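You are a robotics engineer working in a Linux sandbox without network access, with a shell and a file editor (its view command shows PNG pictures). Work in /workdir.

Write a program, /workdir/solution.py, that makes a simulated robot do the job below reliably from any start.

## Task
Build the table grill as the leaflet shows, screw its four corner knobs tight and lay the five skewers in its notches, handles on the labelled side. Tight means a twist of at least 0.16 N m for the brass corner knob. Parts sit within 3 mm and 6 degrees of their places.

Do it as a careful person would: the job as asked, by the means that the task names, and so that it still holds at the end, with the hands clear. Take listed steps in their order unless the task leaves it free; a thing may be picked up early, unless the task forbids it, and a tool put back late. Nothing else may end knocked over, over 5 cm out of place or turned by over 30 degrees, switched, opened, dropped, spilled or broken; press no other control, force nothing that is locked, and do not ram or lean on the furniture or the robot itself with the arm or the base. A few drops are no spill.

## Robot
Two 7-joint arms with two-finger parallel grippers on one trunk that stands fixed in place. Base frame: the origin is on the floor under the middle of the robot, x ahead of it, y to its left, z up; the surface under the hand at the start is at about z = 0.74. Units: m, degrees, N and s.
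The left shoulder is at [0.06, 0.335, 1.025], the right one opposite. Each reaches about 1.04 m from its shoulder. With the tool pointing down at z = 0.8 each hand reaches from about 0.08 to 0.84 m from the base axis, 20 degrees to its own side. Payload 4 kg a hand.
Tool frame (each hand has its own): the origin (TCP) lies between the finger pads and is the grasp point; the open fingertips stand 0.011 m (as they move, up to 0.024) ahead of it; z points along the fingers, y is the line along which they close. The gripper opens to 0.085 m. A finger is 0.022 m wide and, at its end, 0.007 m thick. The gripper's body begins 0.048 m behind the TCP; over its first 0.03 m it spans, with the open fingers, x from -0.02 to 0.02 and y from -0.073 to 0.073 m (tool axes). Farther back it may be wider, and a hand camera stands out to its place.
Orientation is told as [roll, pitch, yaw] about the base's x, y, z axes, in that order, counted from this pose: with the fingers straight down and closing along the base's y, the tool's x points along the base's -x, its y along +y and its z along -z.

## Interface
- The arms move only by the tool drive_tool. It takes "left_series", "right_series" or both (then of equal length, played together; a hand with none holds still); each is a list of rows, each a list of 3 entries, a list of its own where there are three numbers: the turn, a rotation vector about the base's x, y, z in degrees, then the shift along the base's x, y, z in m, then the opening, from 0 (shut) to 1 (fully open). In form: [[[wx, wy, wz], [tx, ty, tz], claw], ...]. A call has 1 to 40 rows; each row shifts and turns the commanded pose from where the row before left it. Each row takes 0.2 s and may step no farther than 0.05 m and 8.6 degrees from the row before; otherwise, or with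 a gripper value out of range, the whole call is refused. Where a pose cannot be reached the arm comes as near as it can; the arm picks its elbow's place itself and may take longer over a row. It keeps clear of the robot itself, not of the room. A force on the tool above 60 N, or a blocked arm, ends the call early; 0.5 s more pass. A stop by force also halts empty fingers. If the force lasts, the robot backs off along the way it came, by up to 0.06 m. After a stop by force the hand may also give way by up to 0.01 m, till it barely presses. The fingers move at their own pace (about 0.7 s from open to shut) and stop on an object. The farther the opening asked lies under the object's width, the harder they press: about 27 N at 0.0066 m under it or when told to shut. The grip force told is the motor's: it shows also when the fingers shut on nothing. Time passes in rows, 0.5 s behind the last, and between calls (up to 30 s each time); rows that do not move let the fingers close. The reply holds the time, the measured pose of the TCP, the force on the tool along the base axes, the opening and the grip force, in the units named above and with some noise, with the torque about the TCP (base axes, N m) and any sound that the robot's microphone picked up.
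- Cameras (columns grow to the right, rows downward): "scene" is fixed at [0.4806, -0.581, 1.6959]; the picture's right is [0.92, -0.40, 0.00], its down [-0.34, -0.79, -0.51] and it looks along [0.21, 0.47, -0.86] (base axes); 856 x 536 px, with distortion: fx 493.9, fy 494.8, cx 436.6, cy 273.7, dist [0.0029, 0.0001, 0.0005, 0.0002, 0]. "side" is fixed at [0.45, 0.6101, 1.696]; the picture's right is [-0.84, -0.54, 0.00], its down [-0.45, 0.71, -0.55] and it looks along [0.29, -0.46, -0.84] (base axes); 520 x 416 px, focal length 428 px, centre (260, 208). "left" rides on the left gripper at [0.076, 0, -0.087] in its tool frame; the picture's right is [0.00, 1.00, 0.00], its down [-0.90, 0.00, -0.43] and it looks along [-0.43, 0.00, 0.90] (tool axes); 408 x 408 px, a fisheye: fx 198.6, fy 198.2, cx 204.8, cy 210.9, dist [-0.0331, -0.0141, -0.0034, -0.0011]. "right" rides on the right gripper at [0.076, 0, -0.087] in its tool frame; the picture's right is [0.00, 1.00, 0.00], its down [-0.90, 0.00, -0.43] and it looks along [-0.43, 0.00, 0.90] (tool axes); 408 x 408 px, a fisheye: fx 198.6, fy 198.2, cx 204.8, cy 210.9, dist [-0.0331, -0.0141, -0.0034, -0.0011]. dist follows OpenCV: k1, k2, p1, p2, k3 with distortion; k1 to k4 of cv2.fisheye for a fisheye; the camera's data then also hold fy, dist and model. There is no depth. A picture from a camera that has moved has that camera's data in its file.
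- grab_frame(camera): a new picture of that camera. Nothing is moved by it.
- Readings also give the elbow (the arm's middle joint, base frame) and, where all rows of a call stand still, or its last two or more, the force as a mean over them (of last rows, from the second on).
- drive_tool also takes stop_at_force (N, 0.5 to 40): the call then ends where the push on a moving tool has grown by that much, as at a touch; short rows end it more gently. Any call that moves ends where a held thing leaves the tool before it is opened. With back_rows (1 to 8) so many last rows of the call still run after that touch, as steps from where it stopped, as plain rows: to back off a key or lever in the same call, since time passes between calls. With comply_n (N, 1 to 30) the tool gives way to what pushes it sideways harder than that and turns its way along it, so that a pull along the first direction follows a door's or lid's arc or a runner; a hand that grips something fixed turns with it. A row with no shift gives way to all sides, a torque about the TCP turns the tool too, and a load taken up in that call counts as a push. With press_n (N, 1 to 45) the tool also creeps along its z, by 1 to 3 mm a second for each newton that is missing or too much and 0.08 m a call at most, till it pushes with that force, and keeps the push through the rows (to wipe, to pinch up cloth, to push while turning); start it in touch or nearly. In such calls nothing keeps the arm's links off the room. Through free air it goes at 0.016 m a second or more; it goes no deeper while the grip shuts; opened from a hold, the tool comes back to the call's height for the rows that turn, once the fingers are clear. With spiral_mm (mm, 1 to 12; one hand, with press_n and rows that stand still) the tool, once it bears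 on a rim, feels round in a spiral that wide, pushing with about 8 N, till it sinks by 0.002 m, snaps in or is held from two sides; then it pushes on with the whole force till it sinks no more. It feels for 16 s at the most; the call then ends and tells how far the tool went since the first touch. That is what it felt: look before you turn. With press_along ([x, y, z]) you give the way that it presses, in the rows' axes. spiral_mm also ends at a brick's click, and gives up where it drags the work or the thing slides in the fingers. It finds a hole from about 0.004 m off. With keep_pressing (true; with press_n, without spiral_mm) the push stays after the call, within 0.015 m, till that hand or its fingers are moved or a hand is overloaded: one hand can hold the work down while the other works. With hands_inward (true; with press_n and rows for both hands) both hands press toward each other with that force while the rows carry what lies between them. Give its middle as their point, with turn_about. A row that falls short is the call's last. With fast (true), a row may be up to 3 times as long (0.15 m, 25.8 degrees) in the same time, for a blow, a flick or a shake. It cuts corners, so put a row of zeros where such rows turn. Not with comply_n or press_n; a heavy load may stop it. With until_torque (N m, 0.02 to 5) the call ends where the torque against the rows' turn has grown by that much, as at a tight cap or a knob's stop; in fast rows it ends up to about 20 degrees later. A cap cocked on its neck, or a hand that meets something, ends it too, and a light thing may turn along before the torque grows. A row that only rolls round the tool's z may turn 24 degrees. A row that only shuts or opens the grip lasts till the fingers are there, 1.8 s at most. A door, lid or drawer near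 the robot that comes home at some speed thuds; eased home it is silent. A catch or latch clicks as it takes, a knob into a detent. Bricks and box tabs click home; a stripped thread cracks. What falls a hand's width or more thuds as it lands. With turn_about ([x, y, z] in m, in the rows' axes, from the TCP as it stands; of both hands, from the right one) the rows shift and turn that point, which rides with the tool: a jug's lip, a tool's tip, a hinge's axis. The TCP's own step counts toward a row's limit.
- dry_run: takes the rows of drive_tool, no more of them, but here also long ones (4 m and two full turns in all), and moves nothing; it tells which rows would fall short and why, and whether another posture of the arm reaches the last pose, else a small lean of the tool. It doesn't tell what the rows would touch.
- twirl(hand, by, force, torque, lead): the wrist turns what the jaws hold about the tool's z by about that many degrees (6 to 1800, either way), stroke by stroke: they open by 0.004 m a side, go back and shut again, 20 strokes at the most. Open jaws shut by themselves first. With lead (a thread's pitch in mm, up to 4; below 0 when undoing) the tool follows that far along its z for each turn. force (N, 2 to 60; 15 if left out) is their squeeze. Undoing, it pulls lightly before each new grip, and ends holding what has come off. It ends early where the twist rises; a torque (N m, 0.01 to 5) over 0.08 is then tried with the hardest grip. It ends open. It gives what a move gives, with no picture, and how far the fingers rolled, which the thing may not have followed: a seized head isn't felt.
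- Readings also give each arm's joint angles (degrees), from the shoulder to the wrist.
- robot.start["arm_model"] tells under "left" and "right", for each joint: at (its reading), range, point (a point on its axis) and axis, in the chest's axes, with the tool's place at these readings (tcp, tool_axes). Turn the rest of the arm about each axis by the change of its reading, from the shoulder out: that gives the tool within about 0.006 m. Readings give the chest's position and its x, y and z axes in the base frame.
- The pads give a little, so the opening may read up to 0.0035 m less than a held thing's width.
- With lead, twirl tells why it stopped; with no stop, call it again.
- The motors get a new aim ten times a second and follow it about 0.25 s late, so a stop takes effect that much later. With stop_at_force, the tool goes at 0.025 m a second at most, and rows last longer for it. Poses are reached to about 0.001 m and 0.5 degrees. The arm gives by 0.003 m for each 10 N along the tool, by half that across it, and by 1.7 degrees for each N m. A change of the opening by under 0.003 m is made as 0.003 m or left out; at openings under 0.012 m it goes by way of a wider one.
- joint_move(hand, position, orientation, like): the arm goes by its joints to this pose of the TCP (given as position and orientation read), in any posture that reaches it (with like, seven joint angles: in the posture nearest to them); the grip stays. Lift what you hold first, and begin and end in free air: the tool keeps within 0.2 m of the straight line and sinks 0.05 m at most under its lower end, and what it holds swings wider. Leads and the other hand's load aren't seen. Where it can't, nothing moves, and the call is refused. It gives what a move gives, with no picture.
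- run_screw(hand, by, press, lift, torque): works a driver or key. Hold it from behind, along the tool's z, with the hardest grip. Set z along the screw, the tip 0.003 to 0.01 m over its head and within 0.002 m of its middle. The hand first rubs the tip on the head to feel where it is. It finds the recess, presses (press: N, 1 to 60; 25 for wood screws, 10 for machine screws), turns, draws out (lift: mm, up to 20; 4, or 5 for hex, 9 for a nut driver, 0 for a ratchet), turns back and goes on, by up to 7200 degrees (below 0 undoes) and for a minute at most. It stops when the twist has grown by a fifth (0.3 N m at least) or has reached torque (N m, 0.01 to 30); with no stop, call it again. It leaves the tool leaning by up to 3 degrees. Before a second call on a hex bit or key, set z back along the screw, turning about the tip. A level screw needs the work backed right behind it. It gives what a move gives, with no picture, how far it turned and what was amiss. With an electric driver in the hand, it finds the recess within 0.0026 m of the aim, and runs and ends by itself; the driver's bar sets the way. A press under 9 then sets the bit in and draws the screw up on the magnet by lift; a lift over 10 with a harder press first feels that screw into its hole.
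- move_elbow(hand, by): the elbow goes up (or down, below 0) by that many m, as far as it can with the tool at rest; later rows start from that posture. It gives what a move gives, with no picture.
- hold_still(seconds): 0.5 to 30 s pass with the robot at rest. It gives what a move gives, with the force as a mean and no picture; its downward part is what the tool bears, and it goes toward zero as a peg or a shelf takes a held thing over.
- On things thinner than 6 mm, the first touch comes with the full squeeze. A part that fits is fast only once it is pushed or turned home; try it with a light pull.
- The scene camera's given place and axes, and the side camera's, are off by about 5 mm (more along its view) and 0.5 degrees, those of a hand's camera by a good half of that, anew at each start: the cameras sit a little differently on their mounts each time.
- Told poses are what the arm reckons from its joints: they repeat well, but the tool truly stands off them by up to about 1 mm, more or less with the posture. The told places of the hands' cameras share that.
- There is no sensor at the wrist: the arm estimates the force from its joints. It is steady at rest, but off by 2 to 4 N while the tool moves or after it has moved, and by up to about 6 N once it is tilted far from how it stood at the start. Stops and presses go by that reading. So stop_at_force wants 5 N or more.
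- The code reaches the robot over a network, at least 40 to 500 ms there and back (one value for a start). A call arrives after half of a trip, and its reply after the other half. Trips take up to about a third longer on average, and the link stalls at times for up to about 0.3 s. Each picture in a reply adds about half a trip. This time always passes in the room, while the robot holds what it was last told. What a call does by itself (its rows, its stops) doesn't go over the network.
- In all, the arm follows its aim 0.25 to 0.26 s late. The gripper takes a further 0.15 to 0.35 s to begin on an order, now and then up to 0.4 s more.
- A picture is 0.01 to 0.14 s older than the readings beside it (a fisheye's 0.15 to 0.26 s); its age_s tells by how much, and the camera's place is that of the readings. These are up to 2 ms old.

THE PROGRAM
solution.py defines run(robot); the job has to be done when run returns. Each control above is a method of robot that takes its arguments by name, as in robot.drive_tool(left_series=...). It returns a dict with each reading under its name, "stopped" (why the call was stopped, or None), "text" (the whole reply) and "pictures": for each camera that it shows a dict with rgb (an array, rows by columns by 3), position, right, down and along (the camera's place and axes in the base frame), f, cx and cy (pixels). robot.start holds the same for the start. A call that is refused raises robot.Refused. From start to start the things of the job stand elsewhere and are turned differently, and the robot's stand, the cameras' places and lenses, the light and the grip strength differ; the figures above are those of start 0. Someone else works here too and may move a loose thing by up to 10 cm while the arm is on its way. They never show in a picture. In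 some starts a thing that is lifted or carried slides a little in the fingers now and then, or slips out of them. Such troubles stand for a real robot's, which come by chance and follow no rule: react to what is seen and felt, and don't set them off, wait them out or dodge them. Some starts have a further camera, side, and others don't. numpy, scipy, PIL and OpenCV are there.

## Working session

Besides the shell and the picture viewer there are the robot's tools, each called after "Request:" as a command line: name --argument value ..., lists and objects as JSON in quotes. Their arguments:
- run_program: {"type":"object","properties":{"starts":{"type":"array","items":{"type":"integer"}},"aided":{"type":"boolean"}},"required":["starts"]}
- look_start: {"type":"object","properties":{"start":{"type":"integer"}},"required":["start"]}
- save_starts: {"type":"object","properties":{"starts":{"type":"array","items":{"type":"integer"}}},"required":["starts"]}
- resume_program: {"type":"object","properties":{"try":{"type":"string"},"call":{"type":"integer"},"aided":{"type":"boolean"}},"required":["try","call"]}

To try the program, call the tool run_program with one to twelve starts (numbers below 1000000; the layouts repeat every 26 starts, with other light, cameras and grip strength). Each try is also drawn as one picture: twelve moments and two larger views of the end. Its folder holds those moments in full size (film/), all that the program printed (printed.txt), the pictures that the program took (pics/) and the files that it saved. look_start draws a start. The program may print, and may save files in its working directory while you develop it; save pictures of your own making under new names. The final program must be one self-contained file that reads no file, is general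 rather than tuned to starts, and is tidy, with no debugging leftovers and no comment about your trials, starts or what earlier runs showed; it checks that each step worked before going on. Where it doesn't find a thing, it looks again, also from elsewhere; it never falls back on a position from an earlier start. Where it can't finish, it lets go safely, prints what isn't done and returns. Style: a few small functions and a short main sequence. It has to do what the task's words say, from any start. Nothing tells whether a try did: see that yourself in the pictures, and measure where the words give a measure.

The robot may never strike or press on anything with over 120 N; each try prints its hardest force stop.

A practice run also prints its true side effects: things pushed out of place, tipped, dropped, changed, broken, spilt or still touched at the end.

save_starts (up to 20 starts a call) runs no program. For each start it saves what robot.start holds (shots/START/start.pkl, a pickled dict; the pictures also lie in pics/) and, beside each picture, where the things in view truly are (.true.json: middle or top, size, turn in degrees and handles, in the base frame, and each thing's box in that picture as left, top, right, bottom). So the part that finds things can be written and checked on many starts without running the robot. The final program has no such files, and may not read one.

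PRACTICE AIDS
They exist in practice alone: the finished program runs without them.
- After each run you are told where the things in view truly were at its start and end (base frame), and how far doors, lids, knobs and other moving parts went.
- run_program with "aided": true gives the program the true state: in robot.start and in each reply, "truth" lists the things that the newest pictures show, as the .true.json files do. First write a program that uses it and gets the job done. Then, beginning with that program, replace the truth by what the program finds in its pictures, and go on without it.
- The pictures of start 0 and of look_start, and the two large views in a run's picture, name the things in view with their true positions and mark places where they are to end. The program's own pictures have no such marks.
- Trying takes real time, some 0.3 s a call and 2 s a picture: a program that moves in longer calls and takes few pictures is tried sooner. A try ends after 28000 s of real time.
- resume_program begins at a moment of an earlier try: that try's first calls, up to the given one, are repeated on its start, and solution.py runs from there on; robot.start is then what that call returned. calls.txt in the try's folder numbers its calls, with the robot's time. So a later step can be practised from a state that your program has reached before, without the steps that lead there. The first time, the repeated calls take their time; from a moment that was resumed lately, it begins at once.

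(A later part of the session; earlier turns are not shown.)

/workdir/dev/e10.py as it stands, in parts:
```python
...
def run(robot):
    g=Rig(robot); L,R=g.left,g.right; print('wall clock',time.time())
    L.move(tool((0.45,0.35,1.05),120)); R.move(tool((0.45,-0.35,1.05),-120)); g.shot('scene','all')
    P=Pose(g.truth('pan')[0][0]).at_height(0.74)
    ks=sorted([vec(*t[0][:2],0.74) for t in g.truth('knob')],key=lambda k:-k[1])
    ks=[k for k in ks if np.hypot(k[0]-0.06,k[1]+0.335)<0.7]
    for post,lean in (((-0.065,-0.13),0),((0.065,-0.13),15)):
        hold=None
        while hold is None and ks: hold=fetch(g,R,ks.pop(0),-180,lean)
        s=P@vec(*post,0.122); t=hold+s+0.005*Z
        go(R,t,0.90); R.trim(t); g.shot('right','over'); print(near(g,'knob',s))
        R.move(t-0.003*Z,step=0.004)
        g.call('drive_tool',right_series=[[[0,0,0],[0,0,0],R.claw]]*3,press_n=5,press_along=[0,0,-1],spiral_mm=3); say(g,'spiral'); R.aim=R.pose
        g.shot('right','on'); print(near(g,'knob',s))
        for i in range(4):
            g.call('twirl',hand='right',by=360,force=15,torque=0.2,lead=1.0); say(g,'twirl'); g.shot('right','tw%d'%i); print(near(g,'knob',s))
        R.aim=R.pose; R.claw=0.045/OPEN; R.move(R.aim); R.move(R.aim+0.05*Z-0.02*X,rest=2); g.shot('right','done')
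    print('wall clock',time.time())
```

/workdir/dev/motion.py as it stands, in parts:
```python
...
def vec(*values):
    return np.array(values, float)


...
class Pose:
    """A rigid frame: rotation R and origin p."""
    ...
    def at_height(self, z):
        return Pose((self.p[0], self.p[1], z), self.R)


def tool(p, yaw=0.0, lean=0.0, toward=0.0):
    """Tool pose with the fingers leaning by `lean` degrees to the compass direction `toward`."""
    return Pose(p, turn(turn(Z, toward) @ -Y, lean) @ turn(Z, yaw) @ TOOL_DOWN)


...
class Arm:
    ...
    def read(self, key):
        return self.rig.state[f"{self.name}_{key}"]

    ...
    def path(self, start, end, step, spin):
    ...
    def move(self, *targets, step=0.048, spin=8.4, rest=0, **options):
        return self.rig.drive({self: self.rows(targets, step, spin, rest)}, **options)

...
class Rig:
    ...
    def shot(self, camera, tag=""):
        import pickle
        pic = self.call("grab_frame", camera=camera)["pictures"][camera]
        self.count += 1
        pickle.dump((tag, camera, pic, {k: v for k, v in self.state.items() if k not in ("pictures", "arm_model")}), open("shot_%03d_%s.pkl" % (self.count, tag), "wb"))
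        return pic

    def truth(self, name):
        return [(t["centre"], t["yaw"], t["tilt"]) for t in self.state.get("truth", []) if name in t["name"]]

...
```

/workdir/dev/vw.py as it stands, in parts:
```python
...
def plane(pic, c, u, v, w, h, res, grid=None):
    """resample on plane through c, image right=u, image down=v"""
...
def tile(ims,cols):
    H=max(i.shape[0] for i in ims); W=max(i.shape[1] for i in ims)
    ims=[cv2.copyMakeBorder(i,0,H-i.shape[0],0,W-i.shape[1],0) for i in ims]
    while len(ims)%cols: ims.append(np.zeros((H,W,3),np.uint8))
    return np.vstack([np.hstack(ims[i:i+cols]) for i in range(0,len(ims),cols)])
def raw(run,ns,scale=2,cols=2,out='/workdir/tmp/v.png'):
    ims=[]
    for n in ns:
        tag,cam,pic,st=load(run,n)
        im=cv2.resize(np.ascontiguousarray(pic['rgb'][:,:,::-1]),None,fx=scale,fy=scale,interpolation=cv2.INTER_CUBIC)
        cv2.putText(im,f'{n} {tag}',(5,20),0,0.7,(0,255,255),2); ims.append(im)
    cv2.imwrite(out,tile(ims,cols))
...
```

Request:
run_program --starts '[1,11]' --aided true

```text
start 1: the program crashed; ended at 8 s after 3 calls; force stops 0; side effects: none; picture: runs/015_start1/film.png
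truly, at the start (base frame, m): notched grill wall middle [0.67, 0.195, 0.778], turned 0.0 degrees; grill end wall middle [0.541, 0.065, 0.778], turned -90.0 degrees; cast charcoal grate middle [0.591, 0.38, 0.754], turned -10.0 degrees; notched grill wall middle [0.67, 0.247, 0.778], turned 0.0 degrees; grill end wall middle [0.525, -0.186, 0.747], turned 86.0 degrees; cast charcoal grate middle [0.751, 0.37, 0.754], turned -163.0 degrees; dark-handled skewer middle [0.7, -0.227, 0.76], turned -90.0 degrees; dark-handled skewer middle [0.7, -0.271, 0.76], turned -90.0 degrees; dark-handled skewer middle [0.7, -0.315, 0.76], turned -90.0 degrees; dark-handled skewer middle [0.7, -0.359, 0.76], turned -90.0 degrees; dark-handled skewer middle [0.763, -0.48, 0.745], turned 128.0 degrees; brass corner knob middle [0.586, -0.106, 0.752], turned -139.0 degrees; brass corner knob middle [0.581, -0.166, 0.752], turned -54.0 degrees; brass corner knob middle [0.515, -0.343, 0.752], turned 164.0 degrees; brass corner knob middle [0.565, -0.49, 0.752], turned 97.0 degrees; table grill pan middle [0.705, -0.015, 0.801], turned -90.0 degrees
truly, at the end (base frame, m): notched grill wall middle [0.67, 0.195, 0.778], turned 0.0 degrees; grill end wall middle [0.541, 0.065, 0.778], turned -90.0 degrees; cast charcoal grate middle [0.591, 0.38, 0.754], turned -10.0 degrees; notched grill wall middle [0.67, 0.247, 0.778], turned 0.0 degrees; grill end wall middle [0.525, -0.186, 0.747], turned 86.0 degrees; cast charcoal grate middle [0.751, 0.37, 0.754], turned -163.0 degrees; dark-handled skewer middle [0.7, -0.227, 0.76], turned -90.0 degrees; dark-handled skewer middle [0.7, -0.271, 0.76], turned -90.0 degrees; dark-handled skewer middle [0.7, -0.315, 0.76], turned -90.0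 degrees; dark-handled skewer middle [0.7, -0.359, 0.76], turned -90.0 degrees; dark-handled skewer middle [0.763, -0.48, 0.745], turned 128.0 degrees; brass corner knob middle [0.586, -0.106, 0.752], turned -139.0 degrees; brass corner knob middle [0.581, -0.166, 0.752], turned -54.0 degrees; brass corner knob middle [0.515, -0.343, 0.752], turned 164.0 degrees; brass corner knob middle [0.565, -0.49, 0.752], turned 97.0 degrees
wall clock 1798189003.101467
Traceback (most recent call last):
  File "solution.py", line 223, in run
    P=Pose(g.truth('pan')[0][0]).at_height(0.74)
           ~~~~~~~~~~~~~~^^^
IndexError: list index out of range

start 11: the program crashed; ended at 9 s after 3 calls; force stops 0; side effects: none; picture: runs/015_start11/film.png
truly, at the start (base frame, m): notched grill wall middle [0.67, 0.195, 0.778], turned 0.0 degrees; grill end wall middle [0.541, 0.065, 0.778], turned -90.0 degrees; cast charcoal grate middle [0.608, 0.396, 0.754], turned 178.0 degrees; notched grill wall middle [0.67, 0.247, 0.778], turned 0.0 degrees; grill end wall middle [0.541, -0.095, 0.778], turned -90.0 degrees; cast charcoal grate middle [0.903, 0.42, 0.754], turned 80.0 degrees; dark-handled skewer middle [0.677, -0.201, 0.745], turned 92.0 degrees; dark-handled skewer middle [0.7, -0.271, 0.76], turned -90.0 degrees; dark-handled skewer middle [0.7, -0.315, 0.76], turned -90.0 degrees; dark-handled skewer middle [0.7, -0.359, 0.76], turned -90.0 degrees; dark-handled skewer middle [0.7, -0.403, 0.76], turned -90.0 degrees; brass corner knob middle [0.718, -0.514, 0.752], turned -179.0 degrees; brass corner knob middle [0.595, -0.136, 0.752], turned -173.0 degrees; brass corner knob middle [0.808, -0.463, 0.752], turned 154.0 degrees; brass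 corner knob middle [0.579, -0.454, 0.752], turned 129.0 degrees; table grill pan middle [0.705, -0.015, 0.801], turned -90.0 degrees
truly, at the end (base frame, m): notched grill wall middle [0.67, 0.195, 0.778], turned 0.0 degrees; grill end wall middle [0.541, 0.065, 0.778], turned -90.0 degrees; cast charcoal grate middle [0.608, 0.396, 0.754], turned 178.0 degrees; notched grill wall middle [0.67, 0.247, 0.778], turned 0.0 degrees; grill end wall middle [0.541, -0.095, 0.778], turned -90.0 degrees; cast charcoal grate middle [0.903, 0.42, 0.754], turned 80.0 degrees; dark-handled skewer middle [0.677, -0.201, 0.745], turned 92.0 degrees; dark-handled skewer middle [0.7, -0.271, 0.76], turned -90.0 degrees; dark-handled skewer middle [0.7, -0.315, 0.76], turned -90.0 degrees; dark-handled skewer middle [0.7, -0.359, 0.76], turned -90.0 degrees; dark-handled skewer middle [0.7, -0.403, 0.76], turned -90.0 degrees; brass corner knob middle [0.718, -0.514, 0.752], turned -179.0 degrees; brass corner knob middle [0.595, -0.136, 0.752], turned -173.0 degrees; brass corner knob middle [0.808, -0.463, 0.752], turned 154.0 degrees; brass corner knob middle [0.579, -0.454, 0.752], turned 129.0 degrees
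wall clock 1798189003.0916433
Traceback (most recent call last):
  File "solution.py", line 223, in run
    P=Pose(g.truth('pan')[0][0]).at_height(0.74)
           ~~~~~~~~~~~~~~^^^
IndexError: list index out of range
```

```bash
cd /workdir; cat runs/015*/printed.txt; echo; cat runs/016*/printed.txt
```

```text
wall clock 1798189003.101467
Traceback (most recent call last):
  File "solution.py", line 223, in run
    P=Pose(g.truth('pan')[0][0]).at_height(0.74)
           ~~~~~~~~~~~~~~^^^
IndexError: list index out of range
wall clock 1798189003.0916433
Traceback (most recent call last):
  File "solution.py", line 223, in run
    P=Pose(g.truth('pan')[0][0]).at_height(0.74)
           ~~~~~~~~~~~~~~^^^
IndexError: list index out of range
cat: 'runs/016*/printed.txt': No such file or directory
```

```bash
cd /workdir; python3 - <<'EOF'
s=open('dev/e10.py').read()
s=s.replace("""    L.move(tool((0.45,0.35,1.05),120)); R.move(tool((0.45,-0.35,1.05),-120)); g.shot('scene','all')
    P=Pose(g.truth('pan')[0][0]).at_height(0.74)
    ks=sorted([vec(*t[0][:2],0.74) for t in g.truth('knob')],key=lambda k:-k[1])
""","""    P=Pose(g.truth('pan')[0][0]).at_height(0.74)
    ks=sorted([vec(*t[0][:2],0.74) for t in g.truth('knob')],key=lambda k:-k[1])
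    L.move(tool((0.45,0.35,1.05),120)); R.move(tool((0.45,-0.35,1.05),-120)); g.shot('scene','all')
""")
open('dev/e10.py','w').write(s)
EOF
cat dev/motion.py dev/hand.py dev/x.py dev/e10.py > solution.py; ls runs/015_start1/pics
```

```text
000_left.json
000_left.png
000_right.json
000_right.png
000_scene.json
000_scene.png
000_side.json
000_side.png
004_scene.json
004_scene.png
```

Request:
run_program --starts '[1,11,18]' --aided true

```text
start 1: the program ran to its end; ended at 215 s after 55 calls; force stops 0; side effects: none; picture: runs/016_start1/film.png
truly, at the start (base frame, m): notched grill wall middle [0.67, 0.195, 0.778], turned 0.0 degrees; grill end wall middle [0.541, 0.065, 0.778], turned -90.0 degrees; cast charcoal grate middle [0.591, 0.38, 0.754], turned -10.0 degrees; notched grill wall middle [0.67, 0.247, 0.778], turned 0.0 degrees; grill end wall middle [0.525, -0.186, 0.747], turned 86.0 degrees; cast charcoal grate middle [0.751, 0.37, 0.754], turned -163.0 degrees; dark-handled skewer middle [0.7, -0.227, 0.76], turned -90.0 degrees; dark-handled skewer middle [0.7, -0.271, 0.76], turned -90.0 degrees; dark-handled skewer middle [0.7, -0.315, 0.76], turned -90.0 degrees; dark-handled skewer middle [0.7, -0.359, 0.76], turned -90.0 degrees; dark-handled skewer middle [0.763, -0.48, 0.745], turned 128.0 degrees; brass corner knob middle [0.586, -0.106, 0.752], turned -139.0 degrees; brass corner knob middle [0.581, -0.166, 0.752], turned -54.0 degrees; brass corner knob middle [0.515, -0.343, 0.752], turned 164.0 degrees; brass corner knob middle [0.565, -0.49, 0.752], turned 97.0 degrees; table grill pan middle [0.705, -0.015, 0.801], turned -90.0 degrees
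truly, at the end (base frame, m): notched grill wall middle [0.67, 0.195, 0.778], turned 0.0 degrees; grill end wall middle [0.541, 0.065, 0.778], turned -90.0 degrees; cast charcoal grate middle [0.591, 0.38, 0.754], turned -10.0 degrees; notched grill wall middle [0.67, 0.247, 0.778], turned 0.0 degrees; grill end wall middle [0.525, -0.186, 0.747], turned 86.0 degrees; cast charcoal grate middle [0.751, 0.37, 0.754], turned -163.0 degrees; dark-handled skewer middle [0.7, -0.227, 0.76], turned -90.0 degrees; dark-handled skewer middle [0.7, -0.271, 0.76], turned -90.0 degrees; dark-handled skewer middle [0.7, -0.315, 0.76], turned -90.0 degrees; dark-handled skewer middle [0.7, -0.359, 0.76], turned -90.0 degrees; dark-handled skewer middle [0.763, -0.48, 0.745], turned 128.0 degrees; brass corner knob middle [0.64, -0.145, 0.864], turned -114.0 degrees; brass corner knob middle [0.805, -0.11, 0.752], turned 69.0 degrees; brass corner knob middle [0.515, -0.343, 0.752], turned 164.0 degrees; brass corner knob middle [0.565, -0.49, 0.752], turned 97.0 degrees; table grill pan middle [0.705, -0.015, 0.801], turned -90.0 degrees
0.8811] / orientation: [-1.6, 0.5, 179.1] / force: [-1.4, -0.6, 2.2] / mean force: [-1.3, -0.83, 2.02] / ft_torque: [0.0, -0.28, 0.02] / finger_gap: 0.0353 / grip_force: 0.1 / fingers rolled: 360.0 / strokes: 4
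([0.639, -0.145, 0.864], -136.0, 0)
grip r [-0.8  0.9 -1.5] [-0.1  0.5  0.5] F [-3.0, -2.3, 8.3] T [0.11, -0.65, -0.13] gap 0.0235 24.2 j7 -27.6 t 171.3 []
([0.764, -0.145, 0.879], -47.0, 25)
>> spiral 183.2 stopped in row 3 (right hand): it sank and bears again, or is held from two sides; the commanded pose is now the measured one | position: [0.7601, -0.1454, 0.8855] / orientation: [0.1, 15.3, -179.8] / force: [-1.6, -1.2, 2.9] / mean force: [-1.89, -0.89, 5.16] / ft_torque: [0.15, -0.11, 0.06] / finger_gap: 0.0233 / grip_force: 22.8 / the right tool went since the first touch: [-0.0042, 0.0001, -0.0071] / stopped in row 3 (right hand): it sank and bears again, or is held from two sides; the commanded pose is now the measured one
([0.76, -0.144, 0.87], -47.0, 24)
>> twirl 205.6 the grip shut on nothing | position: [0.7636, -0.1454, 0.8857] / orientation: [5.4, 14.1, -159.4] / force: [-3.1, 0.5, 1.3] / mean force: [-3.42, 0.09, 2.18] / ft_torque: [-0.25, -0.28, -0.01] / finger_gap: 0.0 / grip_force: 22.0 / heard: thud / fingers rolled: 160.0 / strokes: 2 / stopped: the grip shut on nothing
([0.805, -0.11, 0.752], 69.0, 180)
>> twirl 207.7 the jaws are shut, and hold nothing | position: [0.7639, -0.1455, 0.8858] / orientation: [5.4, 14.1, -159.4] / force: [-2.9, 0.6, 0.7] / mean force: [-3.0, 0.72, 0.79] / ft_torque: [-0.22, -0.3, -0.01] / finger_gap: 0.0 / grip_force: 21.6 / fingers rolled: 0.0 / strokes: 0 / stopped: the jaws are shut, and hold nothing
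([0.805, -0.11, 0.752], 69.0, 180)
>> twirl 209.9 the jaws are shut, and hold nothing | position: [0.7639, -0.1455, 0.8858] / orientation: [5.4, 14.1, -159.4] / force: [-3.0, 0.6, 0.5] / mean force: [-2.95, 0.66, 0.67] / ft_torque: [-0.24, -0.33, -0.01] / finger_gap: 0.0 / grip_force: 22.4 / fingers rolled: 0.0 / strokes: 0 / stopped: the jaws are shut, and hold nothing
([0.805, -0.11, 0.752], 69.0, 180)
>> twirl 212.1 the jaws are shut, and hold nothing | position: [0.7639, -0.1455, 0.8858] / orientation: [5.4, 14.1, -159.4] / force: [-2.9, 0.7, 0.7] / mean force: [-2.95, 0.67, 0.67] / ft_torque: [-0.25, -0.3, -0.01] / finger_gap: 0.0 / grip_force: 21.9 / fingers rolled: 0.0 / strokes: 0 / stopped: the jaws are shut, and hold nothing
([0.805, -0.11, 0.752], 69.0, 180)
wall clock 1798189402.2307186

start 11: the program ran to its end; ended at 402 s after 63 calls; force stops 0; side effects: none; picture: runs/016_start11/film.png
truly, at the start (base frame, m): notched grill wall middle [0.67, 0.195, 0.778], turned 0.0 degrees; grill end wall middle [0.541, 0.065, 0.778], turned -90.0 degrees; cast charcoal grate middle [0.608, 0.396, 0.754], turned 178.0 degrees; notched grill wall middle [0.67, 0.247, 0.778], turned 0.0 degrees; grill end wall middle [0.541, -0.095, 0.778], turned -90.0 degrees; cast charcoal grate middle [0.903, 0.42, 0.754], turned 80.0 degrees; dark-handled skewer middle [0.677, -0.201, 0.745], turned 92.0 degrees; dark-handled skewer middle [0.7, -0.271, 0.76], turned -90.0 degrees; dark-handled skewer middle [0.7, -0.315, 0.76], turned -90.0 degrees; dark-handled skewer middle [0.7, -0.359, 0.76], turned -90.0 degrees; dark-handled skewer middle [0.7, -0.403, 0.76], turned -90.0 degrees; brass corner knob middle [0.718, -0.514, 0.752],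 turned -179.0 degrees; brass corner knob middle [0.595, -0.136, 0.752], turned -173.0 degrees; brass corner knob middle [0.808, -0.463, 0.752], turned 154.0 degrees; brass corner knob middle [0.579, -0.454, 0.752], turned 129.0 degrees; table grill pan middle [0.705, -0.015, 0.801], turned -90.0 degrees
truly, at the end (base frame, m): notched grill wall middle [0.67, 0.195, 0.778], turned 0.0 degrees; grill end wall middle [0.541, 0.065, 0.778], turned -90.0 degrees; cast charcoal grate middle [0.608, 0.396, 0.754], turned 178.0 degrees; notched grill wall middle [0.67, 0.247, 0.778], turned 0.0 degrees; grill end wall middle [0.541, -0.095, 0.778], turned -90.0 degrees; cast charcoal grate middle [0.903, 0.42, 0.754], turned 80.0 degrees; dark-handled skewer middle [0.677, -0.201, 0.745], turned 92.0 degrees; dark-handled skewer middle [0.7, -0.271, 0.76], turned -90.0 degrees; dark-handled skewer middle [0.7, -0.315, 0.76], turned -90.0 degrees; dark-handled skewer middle [0.7, -0.359, 0.76], turned -90.0 degrees; dark-handled skewer middle [0.7, -0.403, 0.76], turned -90.0 degrees; brass corner knob middle [0.77, -0.145, 0.864], turned 73.0 degrees; brass corner knob middle [0.64, -0.145, 0.864], turned -166.0 degrees; brass corner knob middle [0.808, -0.463, 0.752], turned 154.0 degrees; brass corner knob middle [0.52, -0.41, 0.752], turned 64.0 degrees; table grill pan middle [0.705, -0.015, 0.801], turned -90.0 degrees
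.12] / ft_torque: [0.36, 0.01, -0.18] / finger_gap: 0.0352 / grip_force: 0.0 / fingers rolled: 360.0 / strokes: 4
([0.64, -0.145, 0.865], -166.0, 0)
>> twirl 168.2 None | position: [0.6391, -0.1446, 0.881] / orientation: [1.0, 0.1, 179.4] / force: [-0.3, -1.3, 0.2] / mean force: [-0.29, -1.24, 0.19] / ft_torque: [0.38, -0.13, 0.02] / finger_gap: 0.0352 / grip_force: 0.1 / fingers rolled: 360.0 / strokes: 4
([0.64, -0.145, 0.864], -166.0, 0)
grip r [-0.4  0.5  0.2] [-0.2  0.1  0.3] F [-0.2, -0.6, -0.4] T [0.35, 0.01, -0.04] gap 0.0152 0.1 j7 19.0 t 183.0 []
grip r [-0.5  0.   0.4] [ 0.3  0.  -0.2] F [0.4, -1.5, -0.6] T [0.49, -0.1, 0.08] gap 0.024 31.3 j7 20.0 t 195.8 []
([0.77, -0.145, 0.878], -179.0, 0)
>> spiral 214.1 stopped in row 3 (right hand): it sank and bears again, or is held from two sides; the commanded pose is now the measured one | position: [0.7647, -0.1448, 0.8836] / orientation: [0.0, 14.8, -179.9] / force: [0.1, -1.3, 0.1] / mean force: [-0.17, -1.93, 3.59] / ft_torque: [0.24, 0.02, 0.16] / finger_gap: 0.024 / grip_force: 31.1 / the right tool went since the first touch: [0.0001, 0.0, 0.0] / stopped in row 3 (right hand): it sank and bears again, or is held from two sides; the commanded pose is now the measured one
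([0.77, -0.145, 0.868], -179.0, 0)
>> twirl 260.7 None | position: [0.7657, -0.1449, 0.8841] / orientation: [0.5, 14.8, 179.8] / force: [1.2, -1.3, -1.2] / mean force: [1.17, -1.59, -1.24] / ft_torque: [0.39, 0.14, 0.0] / finger_gap: 0.0364 / grip_force: 0.1 / fingers rolled: 360.0 / strokes: 6
([0.77, -0.145, 0.867], 164.0, 0)
>> twirl 306.4 None | position: [0.7659, -0.1448, 0.8831] / orientation: [0.1, 15.0, 179.9] / force: [1.1, -0.5, -0.7] / mean force: [1.23, -1.1, -1.14] / ft_torque: [0.21, 0.09, -0.11] / finger_gap: 0.0352 / grip_force: 0.1 / fingers rolled: 360.0 / strokes: 6
([0.77, -0.145, 0.866], 134.0, 0)
>> twirl 351.0 None | position: [0.7657, -0.1439, 0.8818] / orientation: [1.4, 14.6, 179.5] / force: [0.4, -0.2, -0.9] / mean force: [0.5, -1.02, -1.4] / ft_torque: [0.08, 0.0, -0.01] / finger_gap: 0.0352 / grip_force: 0.1 / fingers rolled: 360.0 / strokes: 6
([0.77, -0.145, 0.865], 104.0, 0)
>> twirl 396.7 None | position: [0.7662, -0.1444, 0.8812] / orientation: [1.8, 14.5, 178.9] / force: [-0.4, -0.5, -1.1] / mean force: [-0.28, -0.49, -1.44] / ft_torque: [0.24, -0.09, 0.16] / finger_gap: 0.0352 / grip_force: 0.1 / fingers rolled: 360.0 / strokes: 6
([0.77, -0.145, 0.864], 73.0, 0)
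wall clock 1798189597.772588

start 18: the program ran to its end; ended at 223 s after 55 calls; force stops 0; side effects: none; picture: runs/016_start18/film.png
truly, at the start (base frame, m): notched grill wall middle [0.67, 0.195, 0.778], turned 0.0 degrees; grill end wall middle [0.506, 0.113, 0.747], turned -91.0 degrees; cast charcoal grate middle [0.617, 0.429, 0.754], turned 48.0 degrees; notched grill wall middle [0.67, 0.247, 0.778], turned 0.0 degrees; grill end wall middle [0.557, -0.165, 0.751], turned 83.0 degrees; cast charcoal grate middle [0.91, 0.294, 0.754], turned -38.0 degrees; dark-handled skewer middle [0.826, 0.05, 0.745], turned -170.0 degrees; dark-handled skewer middle [0.7, -0.271, 0.76], turned -90.0 degrees; dark-handled skewer middle [0.633, -0.468, 0.745], turned 87.0 degrees; dark-handled skewer middle [0.7, -0.359, 0.76], turned -90.0 degrees; dark-handled skewer middle [0.7, -0.403, 0.76], turned -90.0 degrees; brass corner knob middle [0.596, -0.136, 0.752], turned -127.0 degrees; brass corner knob middle [0.578, -0.021, 0.752], turned 54.0 degrees; brass corner knob middle [0.515, -0.346, 0.752], turned -160.0 degrees; brass corner knob middle [0.545, -0.261, 0.752], turned 159.0 degrees; table grill pan middle [0.705, -0.015, 0.801], turned -90.0 degrees
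truly, at the end (base frame, m): notched grill wall middle [0.67, 0.195, 0.778], turned 0.0 degrees; grill end wall middle [0.506, 0.113, 0.747], turned -91.0 degrees; cast charcoal grate middle [0.617, 0.429, 0.754], turned 48.0 degrees; notched grill wall middle [0.67, 0.247, 0.778], turned 0.0 degrees; grill end wall middle [0.545, -0.17, 0.747], turned 95.0 degrees; cast charcoal grate middle [0.91, 0.294, 0.754], turned -38.0 degrees; dark-handled skewer middle [0.826, 0.05, 0.745], turned -170.0 degrees; dark-handled skewer middle [0.7, -0.271, 0.76], turned -90.0 degrees; dark-handled skewer middle [0.633, -0.468, 0.745], turned 87.0 degrees; dark-handled skewer middle [0.7, -0.359, 0.76], turned -90.0 degrees; dark-handled skewer middle [0.7, -0.403, 0.76], turned -90.0 degrees; brass corner knob middle [0.713, -0.135, 0.773], turned -2.0 degrees; brass corner knob middle [0.653, -0.16, 0.864], turned 17.0 degrees; brass corner knob middle [0.515, -0.346, 0.752], turned -160.0 degrees; brass corner knob middle [0.545, -0.261, 0.752], turned 159.0 degrees; table grill pan middle [0.716, -0.029, 0.801], turned -89.0 degrees
tion: [0.6384, -0.1463, 0.8817] / orientation: [-1.7, 0.2, 179.1] / force: [-0.8, 1.1, 0.6] / mean force: [-0.66, 1.22, 0.73] / ft_torque: [-0.25, 0.03, 0.0] / finger_gap: 0.0351 / grip_force: 0.0 / fingers rolled: 360.0 / strokes: 4
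([0.64, -0.145, 0.864], 44.0, 0)
grip r [-2.2  0.1 -3.2] [0.  0.7 0.1] F [-3.2, 0.6, 7.8] T [-0.22, -1.02, -0.2] gap 0.0237 31.4 j7 -29.4 t 175.0 []
([0.764, -0.145, 0.878], -131.0, 32)
>> spiral 192.4 stopped in row 3 (right hand): it sank and bears again, or is held from two sides; the commanded pose is now the measured one | position: [0.7601, -0.1453, 0.8131] / orientation: [-0.1, 15.1, -179.9] / force: [0.9, 0.8, 1.3] / mean force: [-2.2, 0.89, 0.56] / ft_torque: [-0.33, 0.06, 0.04] / finger_gap: 0.0232 / grip_force: 29.6 / the right tool went since the first touch: [-0.0039, -0.0003, -0.0619] / stopped in row 3 (right hand): it sank and bears again, or is held from two sides; the commanded pose is now the measured one
([0.76, -0.145, 0.796], -131.0, 32)
>> twirl 210.9 the grip shut on nothing | position: [0.7586, -0.1368, 0.8136] / orientation: [-14.6, 2.2, 96.2] / force: [-2.8, 1.3, 0.7] / mean force: [-2.85, 1.21, 0.63] / ft_torque: [-0.26, -0.41, -0.14] / finger_gap: 0.0 / grip_force: 28.2 / fingers rolled: 71.0 / strokes: 2 / stopped: the grip shut on nothing
([0.713, -0.135, 0.773], -2.0, 90)
>> twirl 213.4 the jaws are shut, and hold nothing | position: [0.7586, -0.1368, 0.8136] / orientation: [-14.6, 2.2, 96.2] / force: [-2.8, 1.2, 0.6] / mean force: [-2.88, 1.22, 0.63] / ft_torque: [-0.26, -0.43, -0.13] / finger_gap: 0.0 / grip_force: 28.1 / fingers rolled: 0.0 / strokes: 0 / stopped: the jaws are shut, and hold nothing
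([0.713, -0.135, 0.773], -2.0, 90)
>> twirl 216.0 the jaws are shut, and hold nothing | position: [0.7586, -0.1368, 0.8136] / orientation: [-14.6, 2.2, 96.2] / force: [-2.8, 1.3, 0.5] / mean force: [-2.87, 1.23, 0.62] / ft_torque: [-0.26, -0.4, -0.12] / finger_gap: 0.0 / grip_force: 28.3 / fingers rolled: 0.0 / strokes: 0 / stopped: the jaws are shut, and hold nothing
([0.713, -0.135, 0.773], -2.0, 90)
>> twirl 218.6 the jaws are shut, and hold nothing | position: [0.7586, -0.1368, 0.8136] / orientation: [-14.6, 2.2, 96.2] / force: [-2.9, 1.1, 0.7] / mean force: [-2.88, 1.22, 0.65] / ft_torque: [-0.25, -0.38, -0.11] / finger_gap: 0.0 / grip_force: 28.0 / fingers rolled: 0.0 / strokes: 0 / stopped: the jaws are shut, and hold nothing
([0.713, -0.135, 0.773], -2.0, 90)
wall clock 1798189431.9005885
```

```bash
cd /workdir; for d in runs/016*; do echo == $d; cat $d/printed.txt; done
```

```text
== runs/016_start1
wall clock 1798189073.0291884
grip r [-0.6 -0.2  0.4] [-0.1 -0.3 -0.1] F [-2.2, 0.8, 0.9] T [-0.15, -0.35, 0.08] gap 0.0235 21.2 j7 -27.2 t 18.2 []
([0.64, -0.144, 0.88], -139.0, 1)
>> spiral 31.8 stopped in row 3 (right hand): it sank and bears again, or is held from two sides; the commanded pose is now the measured one | position: [0.6396, -0.1459, 0.884] / orientation: [-0.3, 0.5, 179.3] / force: [-0.5, -1.6, 1.7] / mean force: [-0.05, -2.18, 5.41] / ft_torque: [0.04, -0.16, 0.09] / finger_gap: 0.0233 / grip_force: 21.1 / the right tool went since the first touch: [-0.0001, -0.0001, -0.0002] / stopped in row 3 (right hand): it sank and bears again, or is held from two sides; the commanded pose is now the measured one
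([0.64, -0.145, 0.868], -138.0, 0)
>> twirl 64.1 None | position: [0.6397, -0.1458, 0.8822] / orientation: [-0.5, 0.6, 179.0] / force: [0.8, 0.4, 2.0] / mean force: [0.76, 0.37, 1.91] / ft_torque: [-0.09, -0.14, 0.07] / finger_gap: 0.0353 / grip_force: 0.1 / fingers rolled: 360.0 / strokes: 4
([0.639, -0.145, 0.867], -137.0, 0)
>> twirl 96.9 None | position: [0.6394, -0.1463, 0.882] / orientation: [-1.0, 0.7, 178.9] / force: [-1.4, -0.9, 1.9] / mean force: [-1.34, -1.17, 2.05] / ft_torque: [0.06, -0.34, 0.03] / finger_gap: 0.0353 / grip_force: 0.0 / fingers rolled: 360.0 / strokes: 4
([0.639, -0.145, 0.866], -136.0, 0)
>> twirl 128.7 None | position: [0.6398, -0.1462, 0.8816] / orientation: [-1.2, 0.7, 179.0] / force: [-0.8, 0.5, 0.7] / mean force: [-0.85, 0.54, 0.62] / ft_torque: [-0.2, -0.25, 0.06] / finger_gap: 0.0353 / grip_force: 0.0 / fingers rolled: 360.0 / strokes: 4
([0.639, -0.145, 0.865], -136.0, 0)
>> twirl 161.4 None | position: [0.6401, -0.1461, 0.8811] / orientation: [-1.6, 0.5, 179.1] / force: [-1.4, -0.6, 2.2] / mean force: [-1.3, -0.83, 2.02] / ft_torque: [0.0, -0.28, 0.02] / finger_gap: 0.0353 / grip_force: 0.1 / fingers rolled: 360.0 / strokes: 4
([0.639, -0.145, 0.864], -136.0, 0)
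grip r [-0.8  0.9 -1.5] [-0.1  0.5  0.5] F [-3.0, -2.3, 8.3] T [0.11, -0.65, -0.13] gap 0.0235 24.2 j7 -27.6 t 171.3 []
([0.764, -0.145, 0.879], -47.0, 25)
>> spiral 183.2 stopped in row 3 (right hand): it sank and bears again, or is held from two sides; the commanded pose is now the measured one | position: [0.7601, -0.1454, 0.8855] / orientation: [0.1, 15.3, -179.8] / force: [-1.6, -1.2, 2.9] / mean force: [-1.89, -0.89, 5.16] / ft_torque: [0.15, -0.11, 0.06] / finger_gap: 0.0233 / grip_force: 22.8 / the right tool went since the first touch: [-0.0042, 0.0001, -0.0071] / stopped in row 3 (right hand): it sank and bears again, or is held from two sides; the commanded pose is now the measured one
([0.76, -0.144, 0.87], -47.0, 24)
>> twirl 205.6 the grip shut on nothing | position: [0.7636, -0.1454, 0.8857] / orientation: [5.4, 14.1, -159.4] / force: [-3.1, 0.5, 1.3] / mean force: [-3.42, 0.09, 2.18] / ft_torque: [-0.25, -0.28, -0.01] / finger_gap: 0.0 / grip_force: 22.0 / heard: thud / fingers rolled: 160.0 / strokes: 2 / stopped: the grip shut on nothing
([0.805, -0.11, 0.752], 69.0, 180)
>> twirl 207.7 the jaws are shut, and hold nothing | position: [0.7639, -0.1455, 0.8858] / orientation: [5.4, 14.1, -159.4] / force: [-2.9, 0.6, 0.7] / mean force: [-3.0, 0.72, 0.79] / ft_torque: [-0.22, -0.3, -0.01] / finger_gap: 0.0 / grip_force: 21.6 / fingers rolled: 0.0 / strokes: 0 / stopped: the jaws are shut, and hold nothing
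([0.805, -0.11, 0.752], 69.0, 180)
>> twirl 209.9 the jaws are shut, and hold nothing | position: [0.7639, -0.1455, 0.8858] / orientation: [5.4, 14.1, -159.4] / force: [-3.0, 0.6, 0.5] / mean force: [-2.95, 0.66, 0.67] / ft_torque: [-0.24, -0.33, -0.01] / finger_gap: 0.0 / grip_force: 22.4 / fingers rolled: 0.0 / strokes: 0 / stopped: the jaws are shut, and hold nothing
([0.805, -0.11, 0.752], 69.0, 180)
>> twirl 212.1 the jaws are shut, and hold nothing | position: [0.7639, -0.1455, 0.8858] / orientation: [5.4, 14.1, -159.4] / force: [-2.9, 0.7, 0.7] / mean force: [-2.95, 0.67, 0.67] / ft_torque: [-0.25, -0.3, -0.01] / finger_gap: 0.0 / grip_force: 21.9 / fingers rolled: 0.0 / strokes: 0 / stopped: the jaws are shut, and hold nothing
([0.805, -0.11, 0.752], 69.0, 180)
wall clock 1798189402.2307186
== runs/016_start11
wall clock 1798189073.0098357
grip r [-0.6 -0.1  0.2] [ 0.1 -0.1  0.3] F [-0.5, -1.7, 0.3] T [0.3, -0.18, -0.07] gap 0.0236 22.8 j7 -23.2 t 21.2 []
([0.639, -0.145, 0.879], -173.0, 0)
>> spiral 36.0 stopped in row 3 (right hand): it sank and bears again, or is held from two sides; the commanded pose is now the measured one | position: [0.6404, -0.1449, 0.8844] / orientation: [0.1, -0.2, 179.6] / force: [0.2, -0.8, 2.1] / mean force: [0.78, -1.12, 5.53] / ft_torque: [0.23, 0.09, 0.08] / finger_gap: 0.0232 / grip_force: 22.8 / the right tool went since the first touch: [-0.0001, 0.0, -0.0001] / stopped in row 3 (right hand): it sank and bears again, or is held from two sides; the commanded pose is now the measured one
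([0.64, -0.145, 0.868], -169.0, 0)
>> twirl 69.0 None | position: [0.6402, -0.1449, 0.8832] / orientation: [0.1, -0.4, 179.8] / force: [-0.7, -0.8, 0.2] / mean force: [-0.64, -0.84, 0.28] / ft_torque: [0.31, -0.12, -0.05] / finger_gap: 0.0352 / grip_force: 0.2 / fingers rolled: 360.0 / strokes: 4
([0.64, -0.145, 0.867], -167.0, 0)
>> twirl 101.7 None | position: [0.6404, -0.1448, 0.8819] / orientation: [0.4, -0.1, 179.8] / force: [-0.8, -1.2, -1.1] / mean force: [-0.87, -1.02, -1.11] / ft_torque: [0.41, -0.13, 0.03] / finger_gap: 0.0352 / grip_force: 0.2 / fingers rolled: 360.0 / strokes: 4
([0.64, -0.145, 0.866], -166.0, 0)
>> twirl 134.4 None | position: [0.6394, -0.1446, 0.8814] / orientation: [0.9, 0.1, 179.5] / force: [0.2, -1.3, 0.1] / mean force: [0.25, -1.38, 0.12] / ft_torque: [0.36, 0.01, -0.18] / finger_gap: 0.0352 / grip_force: 0.0 / fingers rolled: 360.0 / strokes: 4
([0.64, -0.145, 0.865], -166.0, 0)
>> twirl 168.2 None | position: [0.6391, -0.1446, 0.881] / orientation: [1.0, 0.1, 179.4] / force: [-0.3, -1.3, 0.2] / mean force: [-0.29, -1.24, 0.19] / ft_torque: [0.38, -0.13, 0.02] / finger_gap: 0.0352 / grip_force: 0.1 / fingers rolled: 360.0 / strokes: 4
([0.64, -0.145, 0.864], -166.0, 0)
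grip r [-0.4  0.5  0.2] [-0.2  0.1  0.3] F [-0.2, -0.6, -0.4] T [0.35, 0.01, -0.04] gap 0.0152 0.1 j7 19.0 t 183.0 []
grip r [-0.5  0.   0.4] [ 0.3  0.  -0.2] F [0.4, -1.5, -0.6] T [0.49, -0.1, 0.08] gap 0.024 31.3 j7 20.0 t 195.8 []
([0.77, -0.145, 0.878], -179.0, 0)
>> spiral 214.1 stopped in row 3 (right hand): it sank and bears again, or is held from two sides; the commanded pose is now the measured one | position: [0.7647, -0.1448, 0.8836] / orientation: [0.0, 14.8, -179.9] / force: [0.1, -1.3, 0.1] / mean force: [-0.17, -1.93, 3.59] / ft_torque: [0.24, 0.02, 0.16] / finger_gap: 0.024 / grip_force: 31.1 / the right tool went since the first touch: [0.0001, 0.0, 0.0] / stopped in row 3 (right hand): it sank and bears again, or is held from two sides; the commanded pose is now the measured one
([0.77, -0.145, 0.868], -179.0, 0)
>> twirl 260.7 None | position: [0.7657, -0.1449, 0.8841] / orientation: [0.5, 14.8, 179.8] / force: [1.2, -1.3, -1.2] / mean force: [1.17, -1.59, -1.24] / ft_torque: [0.39, 0.14, 0.0] / finger_gap: 0.0364 / grip_force: 0.1 / fingers rolled: 360.0 / strokes: 6
([0.77, -0.145, 0.867], 164.0, 0)
>> twirl 306.4 None | position: [0.7659, -0.1448, 0.8831] / orientation: [0.1, 15.0, 179.9] / force: [1.1, -0.5, -0.7] / mean force: [1.23, -1.1, -1.14] / ft_torque: [0.21, 0.09, -0.11] / finger_gap: 0.0352 / grip_force: 0.1 / fingers rolled: 360.0 / strokes: 6
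([0.77, -0.145, 0.866], 134.0, 0)
>> twirl 351.0 None | position: [0.7657, -0.1439, 0.8818] / orientation: [1.4, 14.6, 179.5] / force: [0.4, -0.2, -0.9] / mean force: [0.5, -1.02, -1.4] / ft_torque: [0.08, 0.0, -0.01] / finger_gap: 0.0352 / grip_force: 0.1 / fingers rolled: 360.0 / strokes: 6
([0.77, -0.145, 0.865], 104.0, 0)
>> twirl 396.7 None | position: [0.7662, -0.1444, 0.8812] / orientation: [1.8, 14.5, 178.9] / force: [-0.4, -0.5, -1.1] / mean force: [-0.28, -0.49, -1.44] / ft_torque: [0.24, -0.09, 0.16] / finger_gap: 0.0352 / grip_force: 0.1 / fingers rolled: 360.0 / strokes: 6
([0.77, -0.145, 0.864], 73.0, 0)
wall clock 1798189597.772588
== runs/016_start18
wall clock 1798189073.5568976
grip r [ 0.3 -0.1 -0.2] [0.2 0.1 0.2] F [-0.8, 0.2, 0.4] T [-0.05, -0.11, 0.02] gap 0.0237 27.3 j7 -30.6 t 19.5 []
([0.641, -0.145, 0.878], 54.0, 0)
>> spiral 32.7 stopped in row 3 (right hand): it sank and bears again, or is held from two sides; the commanded pose is now the measured one | position: [0.6391, -0.1457, 0.8846] / orientation: [-0.2, 0.1, 179.9] / force: [-0.9, 1.3, -0.2] / mean force: [-1.45, 1.3, 3.58] / ft_torque: [-0.26, -0.23, 0.19] / finger_gap: 0.0237 / grip_force: 26.8 / the right tool went since the first touch: [-0.0012, -0.0006, -0.0048] / stopped in row 3 (right hand): it sank and bears again, or is held from two sides; the commanded pose is now the measured one
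([0.64, -0.145, 0.868], 53.0, 0)
>> twirl 65.4 None | position: [0.6397, -0.1459, 0.8838] / orientation: [-0.5, -0.1, -179.9] / force: [-1.6, 1.3, -0.9] / mean force: [-1.53, 1.48, -1.08] / ft_torque: [-0.25, -0.21, 0.02] / finger_gap: 0.0356 / grip_force: 0.0 / fingers rolled: 360.0 / strokes: 4
([0.64, -0.145, 0.867], 52.0, 0)
>> twirl 98.1 None | position: [0.6396, -0.146, 0.8837] / orientation: [-1.0, 0.3, 179.4] / force: [-0.7, 0.6, -0.6] / mean force: [-0.8, 0.75, -0.88] / ft_torque: [-0.25, -0.07, -0.01] / finger_gap: 0.0356 / grip_force: 0.0 / fingers rolled: 360.0 / strokes: 4
([0.64, -0.145, 0.866], 48.0, 0)
>> twirl 130.6 None | position: [0.6388, -0.1459, 0.8826] / orientation: [-1.3, 0.2, 179.4] / force: [-0.4, 0.4, -1.1] / mean force: [-0.36, 0.36, -0.83] / ft_torque: [-0.12, -0.02, 0.03] / finger_gap: 0.0351 / grip_force: 0.1 / fingers rolled: 360.0 / strokes: 4
([0.64, -0.145, 0.865], 45.0, 0)
>> twirl 163.5 None | position: [0.6384, -0.1463, 0.8817] / orientation: [-1.7, 0.2, 179.1] / force: [-0.8, 1.1, 0.6] / mean force: [-0.66, 1.22, 0.73] / ft_torque: [-0.25, 0.03, 0.0] / finger_gap: 0.0351 / grip_force: 0.0 / fingers rolled: 360.0 / strokes: 4
([0.64, -0.145, 0.864], 44.0, 0)
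grip r [-2.2  0.1 -3.2] [0.  0.7 0.1] F [-3.2, 0.6, 7.8] T [-0.22, -1.02, -0.2] gap 0.0237 31.4 j7 -29.4 t 175.0 []
([0.764, -0.145, 0.878], -131.0, 32)
>> spiral 192.4 stopped in row 3 (right hand): it sank and bears again, or is held from two sides; the commanded pose is now the measured one | position: [0.7601, -0.1453, 0.8131] / orientation: [-0.1, 15.1, -179.9] / force: [0.9, 0.8, 1.3] / mean force: [-2.2, 0.89, 0.56] / ft_torque: [-0.33, 0.06, 0.04] / finger_gap: 0.0232 / grip_force: 29.6 / the right tool went since the first touch: [-0.0039, -0.0003, -0.0619] / stopped in row 3 (right hand): it sank and bears again, or is held from two sides; the commanded pose is now the measured one
([0.76, -0.145, 0.796], -131.0, 32)
>> twirl 210.9 the grip shut on nothing | position: [0.7586, -0.1368, 0.8136] / orientation: [-14.6, 2.2, 96.2] / force: [-2.8, 1.3, 0.7] / mean force: [-2.85, 1.21, 0.63] / ft_torque: [-0.26, -0.41, -0.14] / finger_gap: 0.0 / grip_force: 28.2 / fingers rolled: 71.0 / strokes: 2 / stopped: the grip shut on nothing
([0.713, -0.135, 0.773], -2.0, 90)
>> twirl 213.4 the jaws are shut, and hold nothing | position: [0.7586, -0.1368, 0.8136] / orientation: [-14.6, 2.2, 96.2] / force: [-2.8, 1.2, 0.6] / mean force: [-2.88, 1.22, 0.63] / ft_torque: [-0.26, -0.43, -0.13] / finger_gap: 0.0 / grip_force: 28.1 / fingers rolled: 0.0 / strokes: 0 / stopped: the jaws are shut, and hold nothing
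([0.713, -0.135, 0.773], -2.0, 90)
>> twirl 216.0 the jaws are shut, and hold nothing | position: [0.7586, -0.1368, 0.8136] / orientation: [-14.6, 2.2, 96.2] / force: [-2.8, 1.3, 0.5] / mean force: [-2.87, 1.23, 0.62] / ft_torque: [-0.26, -0.4, -0.12] / finger_gap: 0.0 / grip_force: 28.3 / fingers rolled: 0.0 / strokes: 0 / stopped: the jaws are shut, and hold nothing
([0.713, -0.135, 0.773], -2.0, 90)
>> twirl 218.6 the jaws are shut, and hold nothing | position: [0.7586, -0.1368, 0.8136] / orientation: [-14.6, 2.2, 96.2] / force: [-2.9, 1.1, 0.7] / mean force: [-2.88, 1.22, 0.65] / ft_torque: [-0.25, -0.38, -0.11] / finger_gap: 0.0 / grip_force: 28.0 / fingers rolled: 0.0 / strokes: 0 / stopped: the jaws are shut, and hold nothing
([0.713, -0.135, 0.773], -2.0, 90)
wall clock 1798189431.9005885
```

```bash
cd /workdir; ls runs/016_start1/*.pkl | xargs -n1 basename | tr '\n' ' '; ls runs/016_start11/*.pkl | xargs -n1 basename | tr '\n' ' '
cat > dev/vw2.py <<'EOF'
import pickle,glob,sys,numpy as np,cv2
sys.path.insert(0,'/workdir/dev'); import vw
def load(run,n): return pickle.load(open(glob.glob(f'/workdir/runs/{run}/shot_{n:03d}_*.pkl')[0],'rb'))
def zoom(pic,P,size,px=360):
    P=np.array(P,float); d=P-pic['position']; d/=np.linalg.norm(d); u=np.cross(d,[0,0,1.]); u/=np.linalg.norm(u); v=np.cross(d,u)
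    return vw.plane(pic,P,u,v,size,size,size/px)
EOF
python3 - <<'EOF'
import sys; sys.path.insert(0,'/workdir/dev')
from vw2 import *
ims=[]
def add(run,n,P,size=0.06):
    tag,c,pic,st=load(run,n); im=zoom(pic,P,size); cv2.putText(im,f'{run} {n} {tag}',(5,20),0,0.6,(0,255,255),1); ims.append(im)
add('016_start1',2,(0.586,-0.106,0.752)); add('016_start1',4,(0.64,-0.144,0.875)); add('016_start1',5,(0.64,-0.144,0.868)); add('016_start1',9,(0.64,-0.144,0.864))
add('016_start1',11,(0.581,-0.166,0.752),0.12); add('016_start1',13,(0.764,-0.145,0.879)); add('016_start1',15,(0.805,-0.11,0.752)); add('016_start1',15,(0.64,-0.144,0.864))
add('016_start18',15,(0.713,-0.135,0.773)); add('016_start18',19,(0.713,-0.135,0.773)); add('016_start11',10,(0.64,-0.144,0.864)); add('016_start11',15,(0.77,-0.145,0.875))
cv2.imwrite('/workdir/tmp/v.png',vw.tile(ims,4))
EOF
```

```text
shot_001_all.pkl shot_002_knob.pkl shot_003_held.pkl shot_004_over.pkl shot_005_on.pkl shot_006_tw0.pkl shot_007_tw1.pkl shot_008_tw2.pkl shot_009_tw3.pkl shot_010_done.pkl shot_011_knob.pkl shot_012_held.pkl shot_013_over.pkl shot_014_on.pkl shot_015_tw0.pkl shot_016_tw1.pkl shot_017_tw2.pkl shot_018_tw3.pkl shot_019_done.pkl shot_001_all.pkl shot_002_knob.pkl shot_003_held.pkl shot_004_over.pkl shot_005_on.pkl shot_006_tw0.pkl shot_007_tw1.pkl shot_008_tw2.pkl shot_009_tw3.pkl shot_010_done.pkl shot_011_knob.pkl shot_012_held.pkl shot_013_knob.pkl shot_014_held.pkl shot_015_over.pkl shot_016_on.pkl shot_017_tw0.pkl shot_018_tw1.pkl shot_019_tw2.pkl shot_020_tw3.pkl shot_021_done.pkl 
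```

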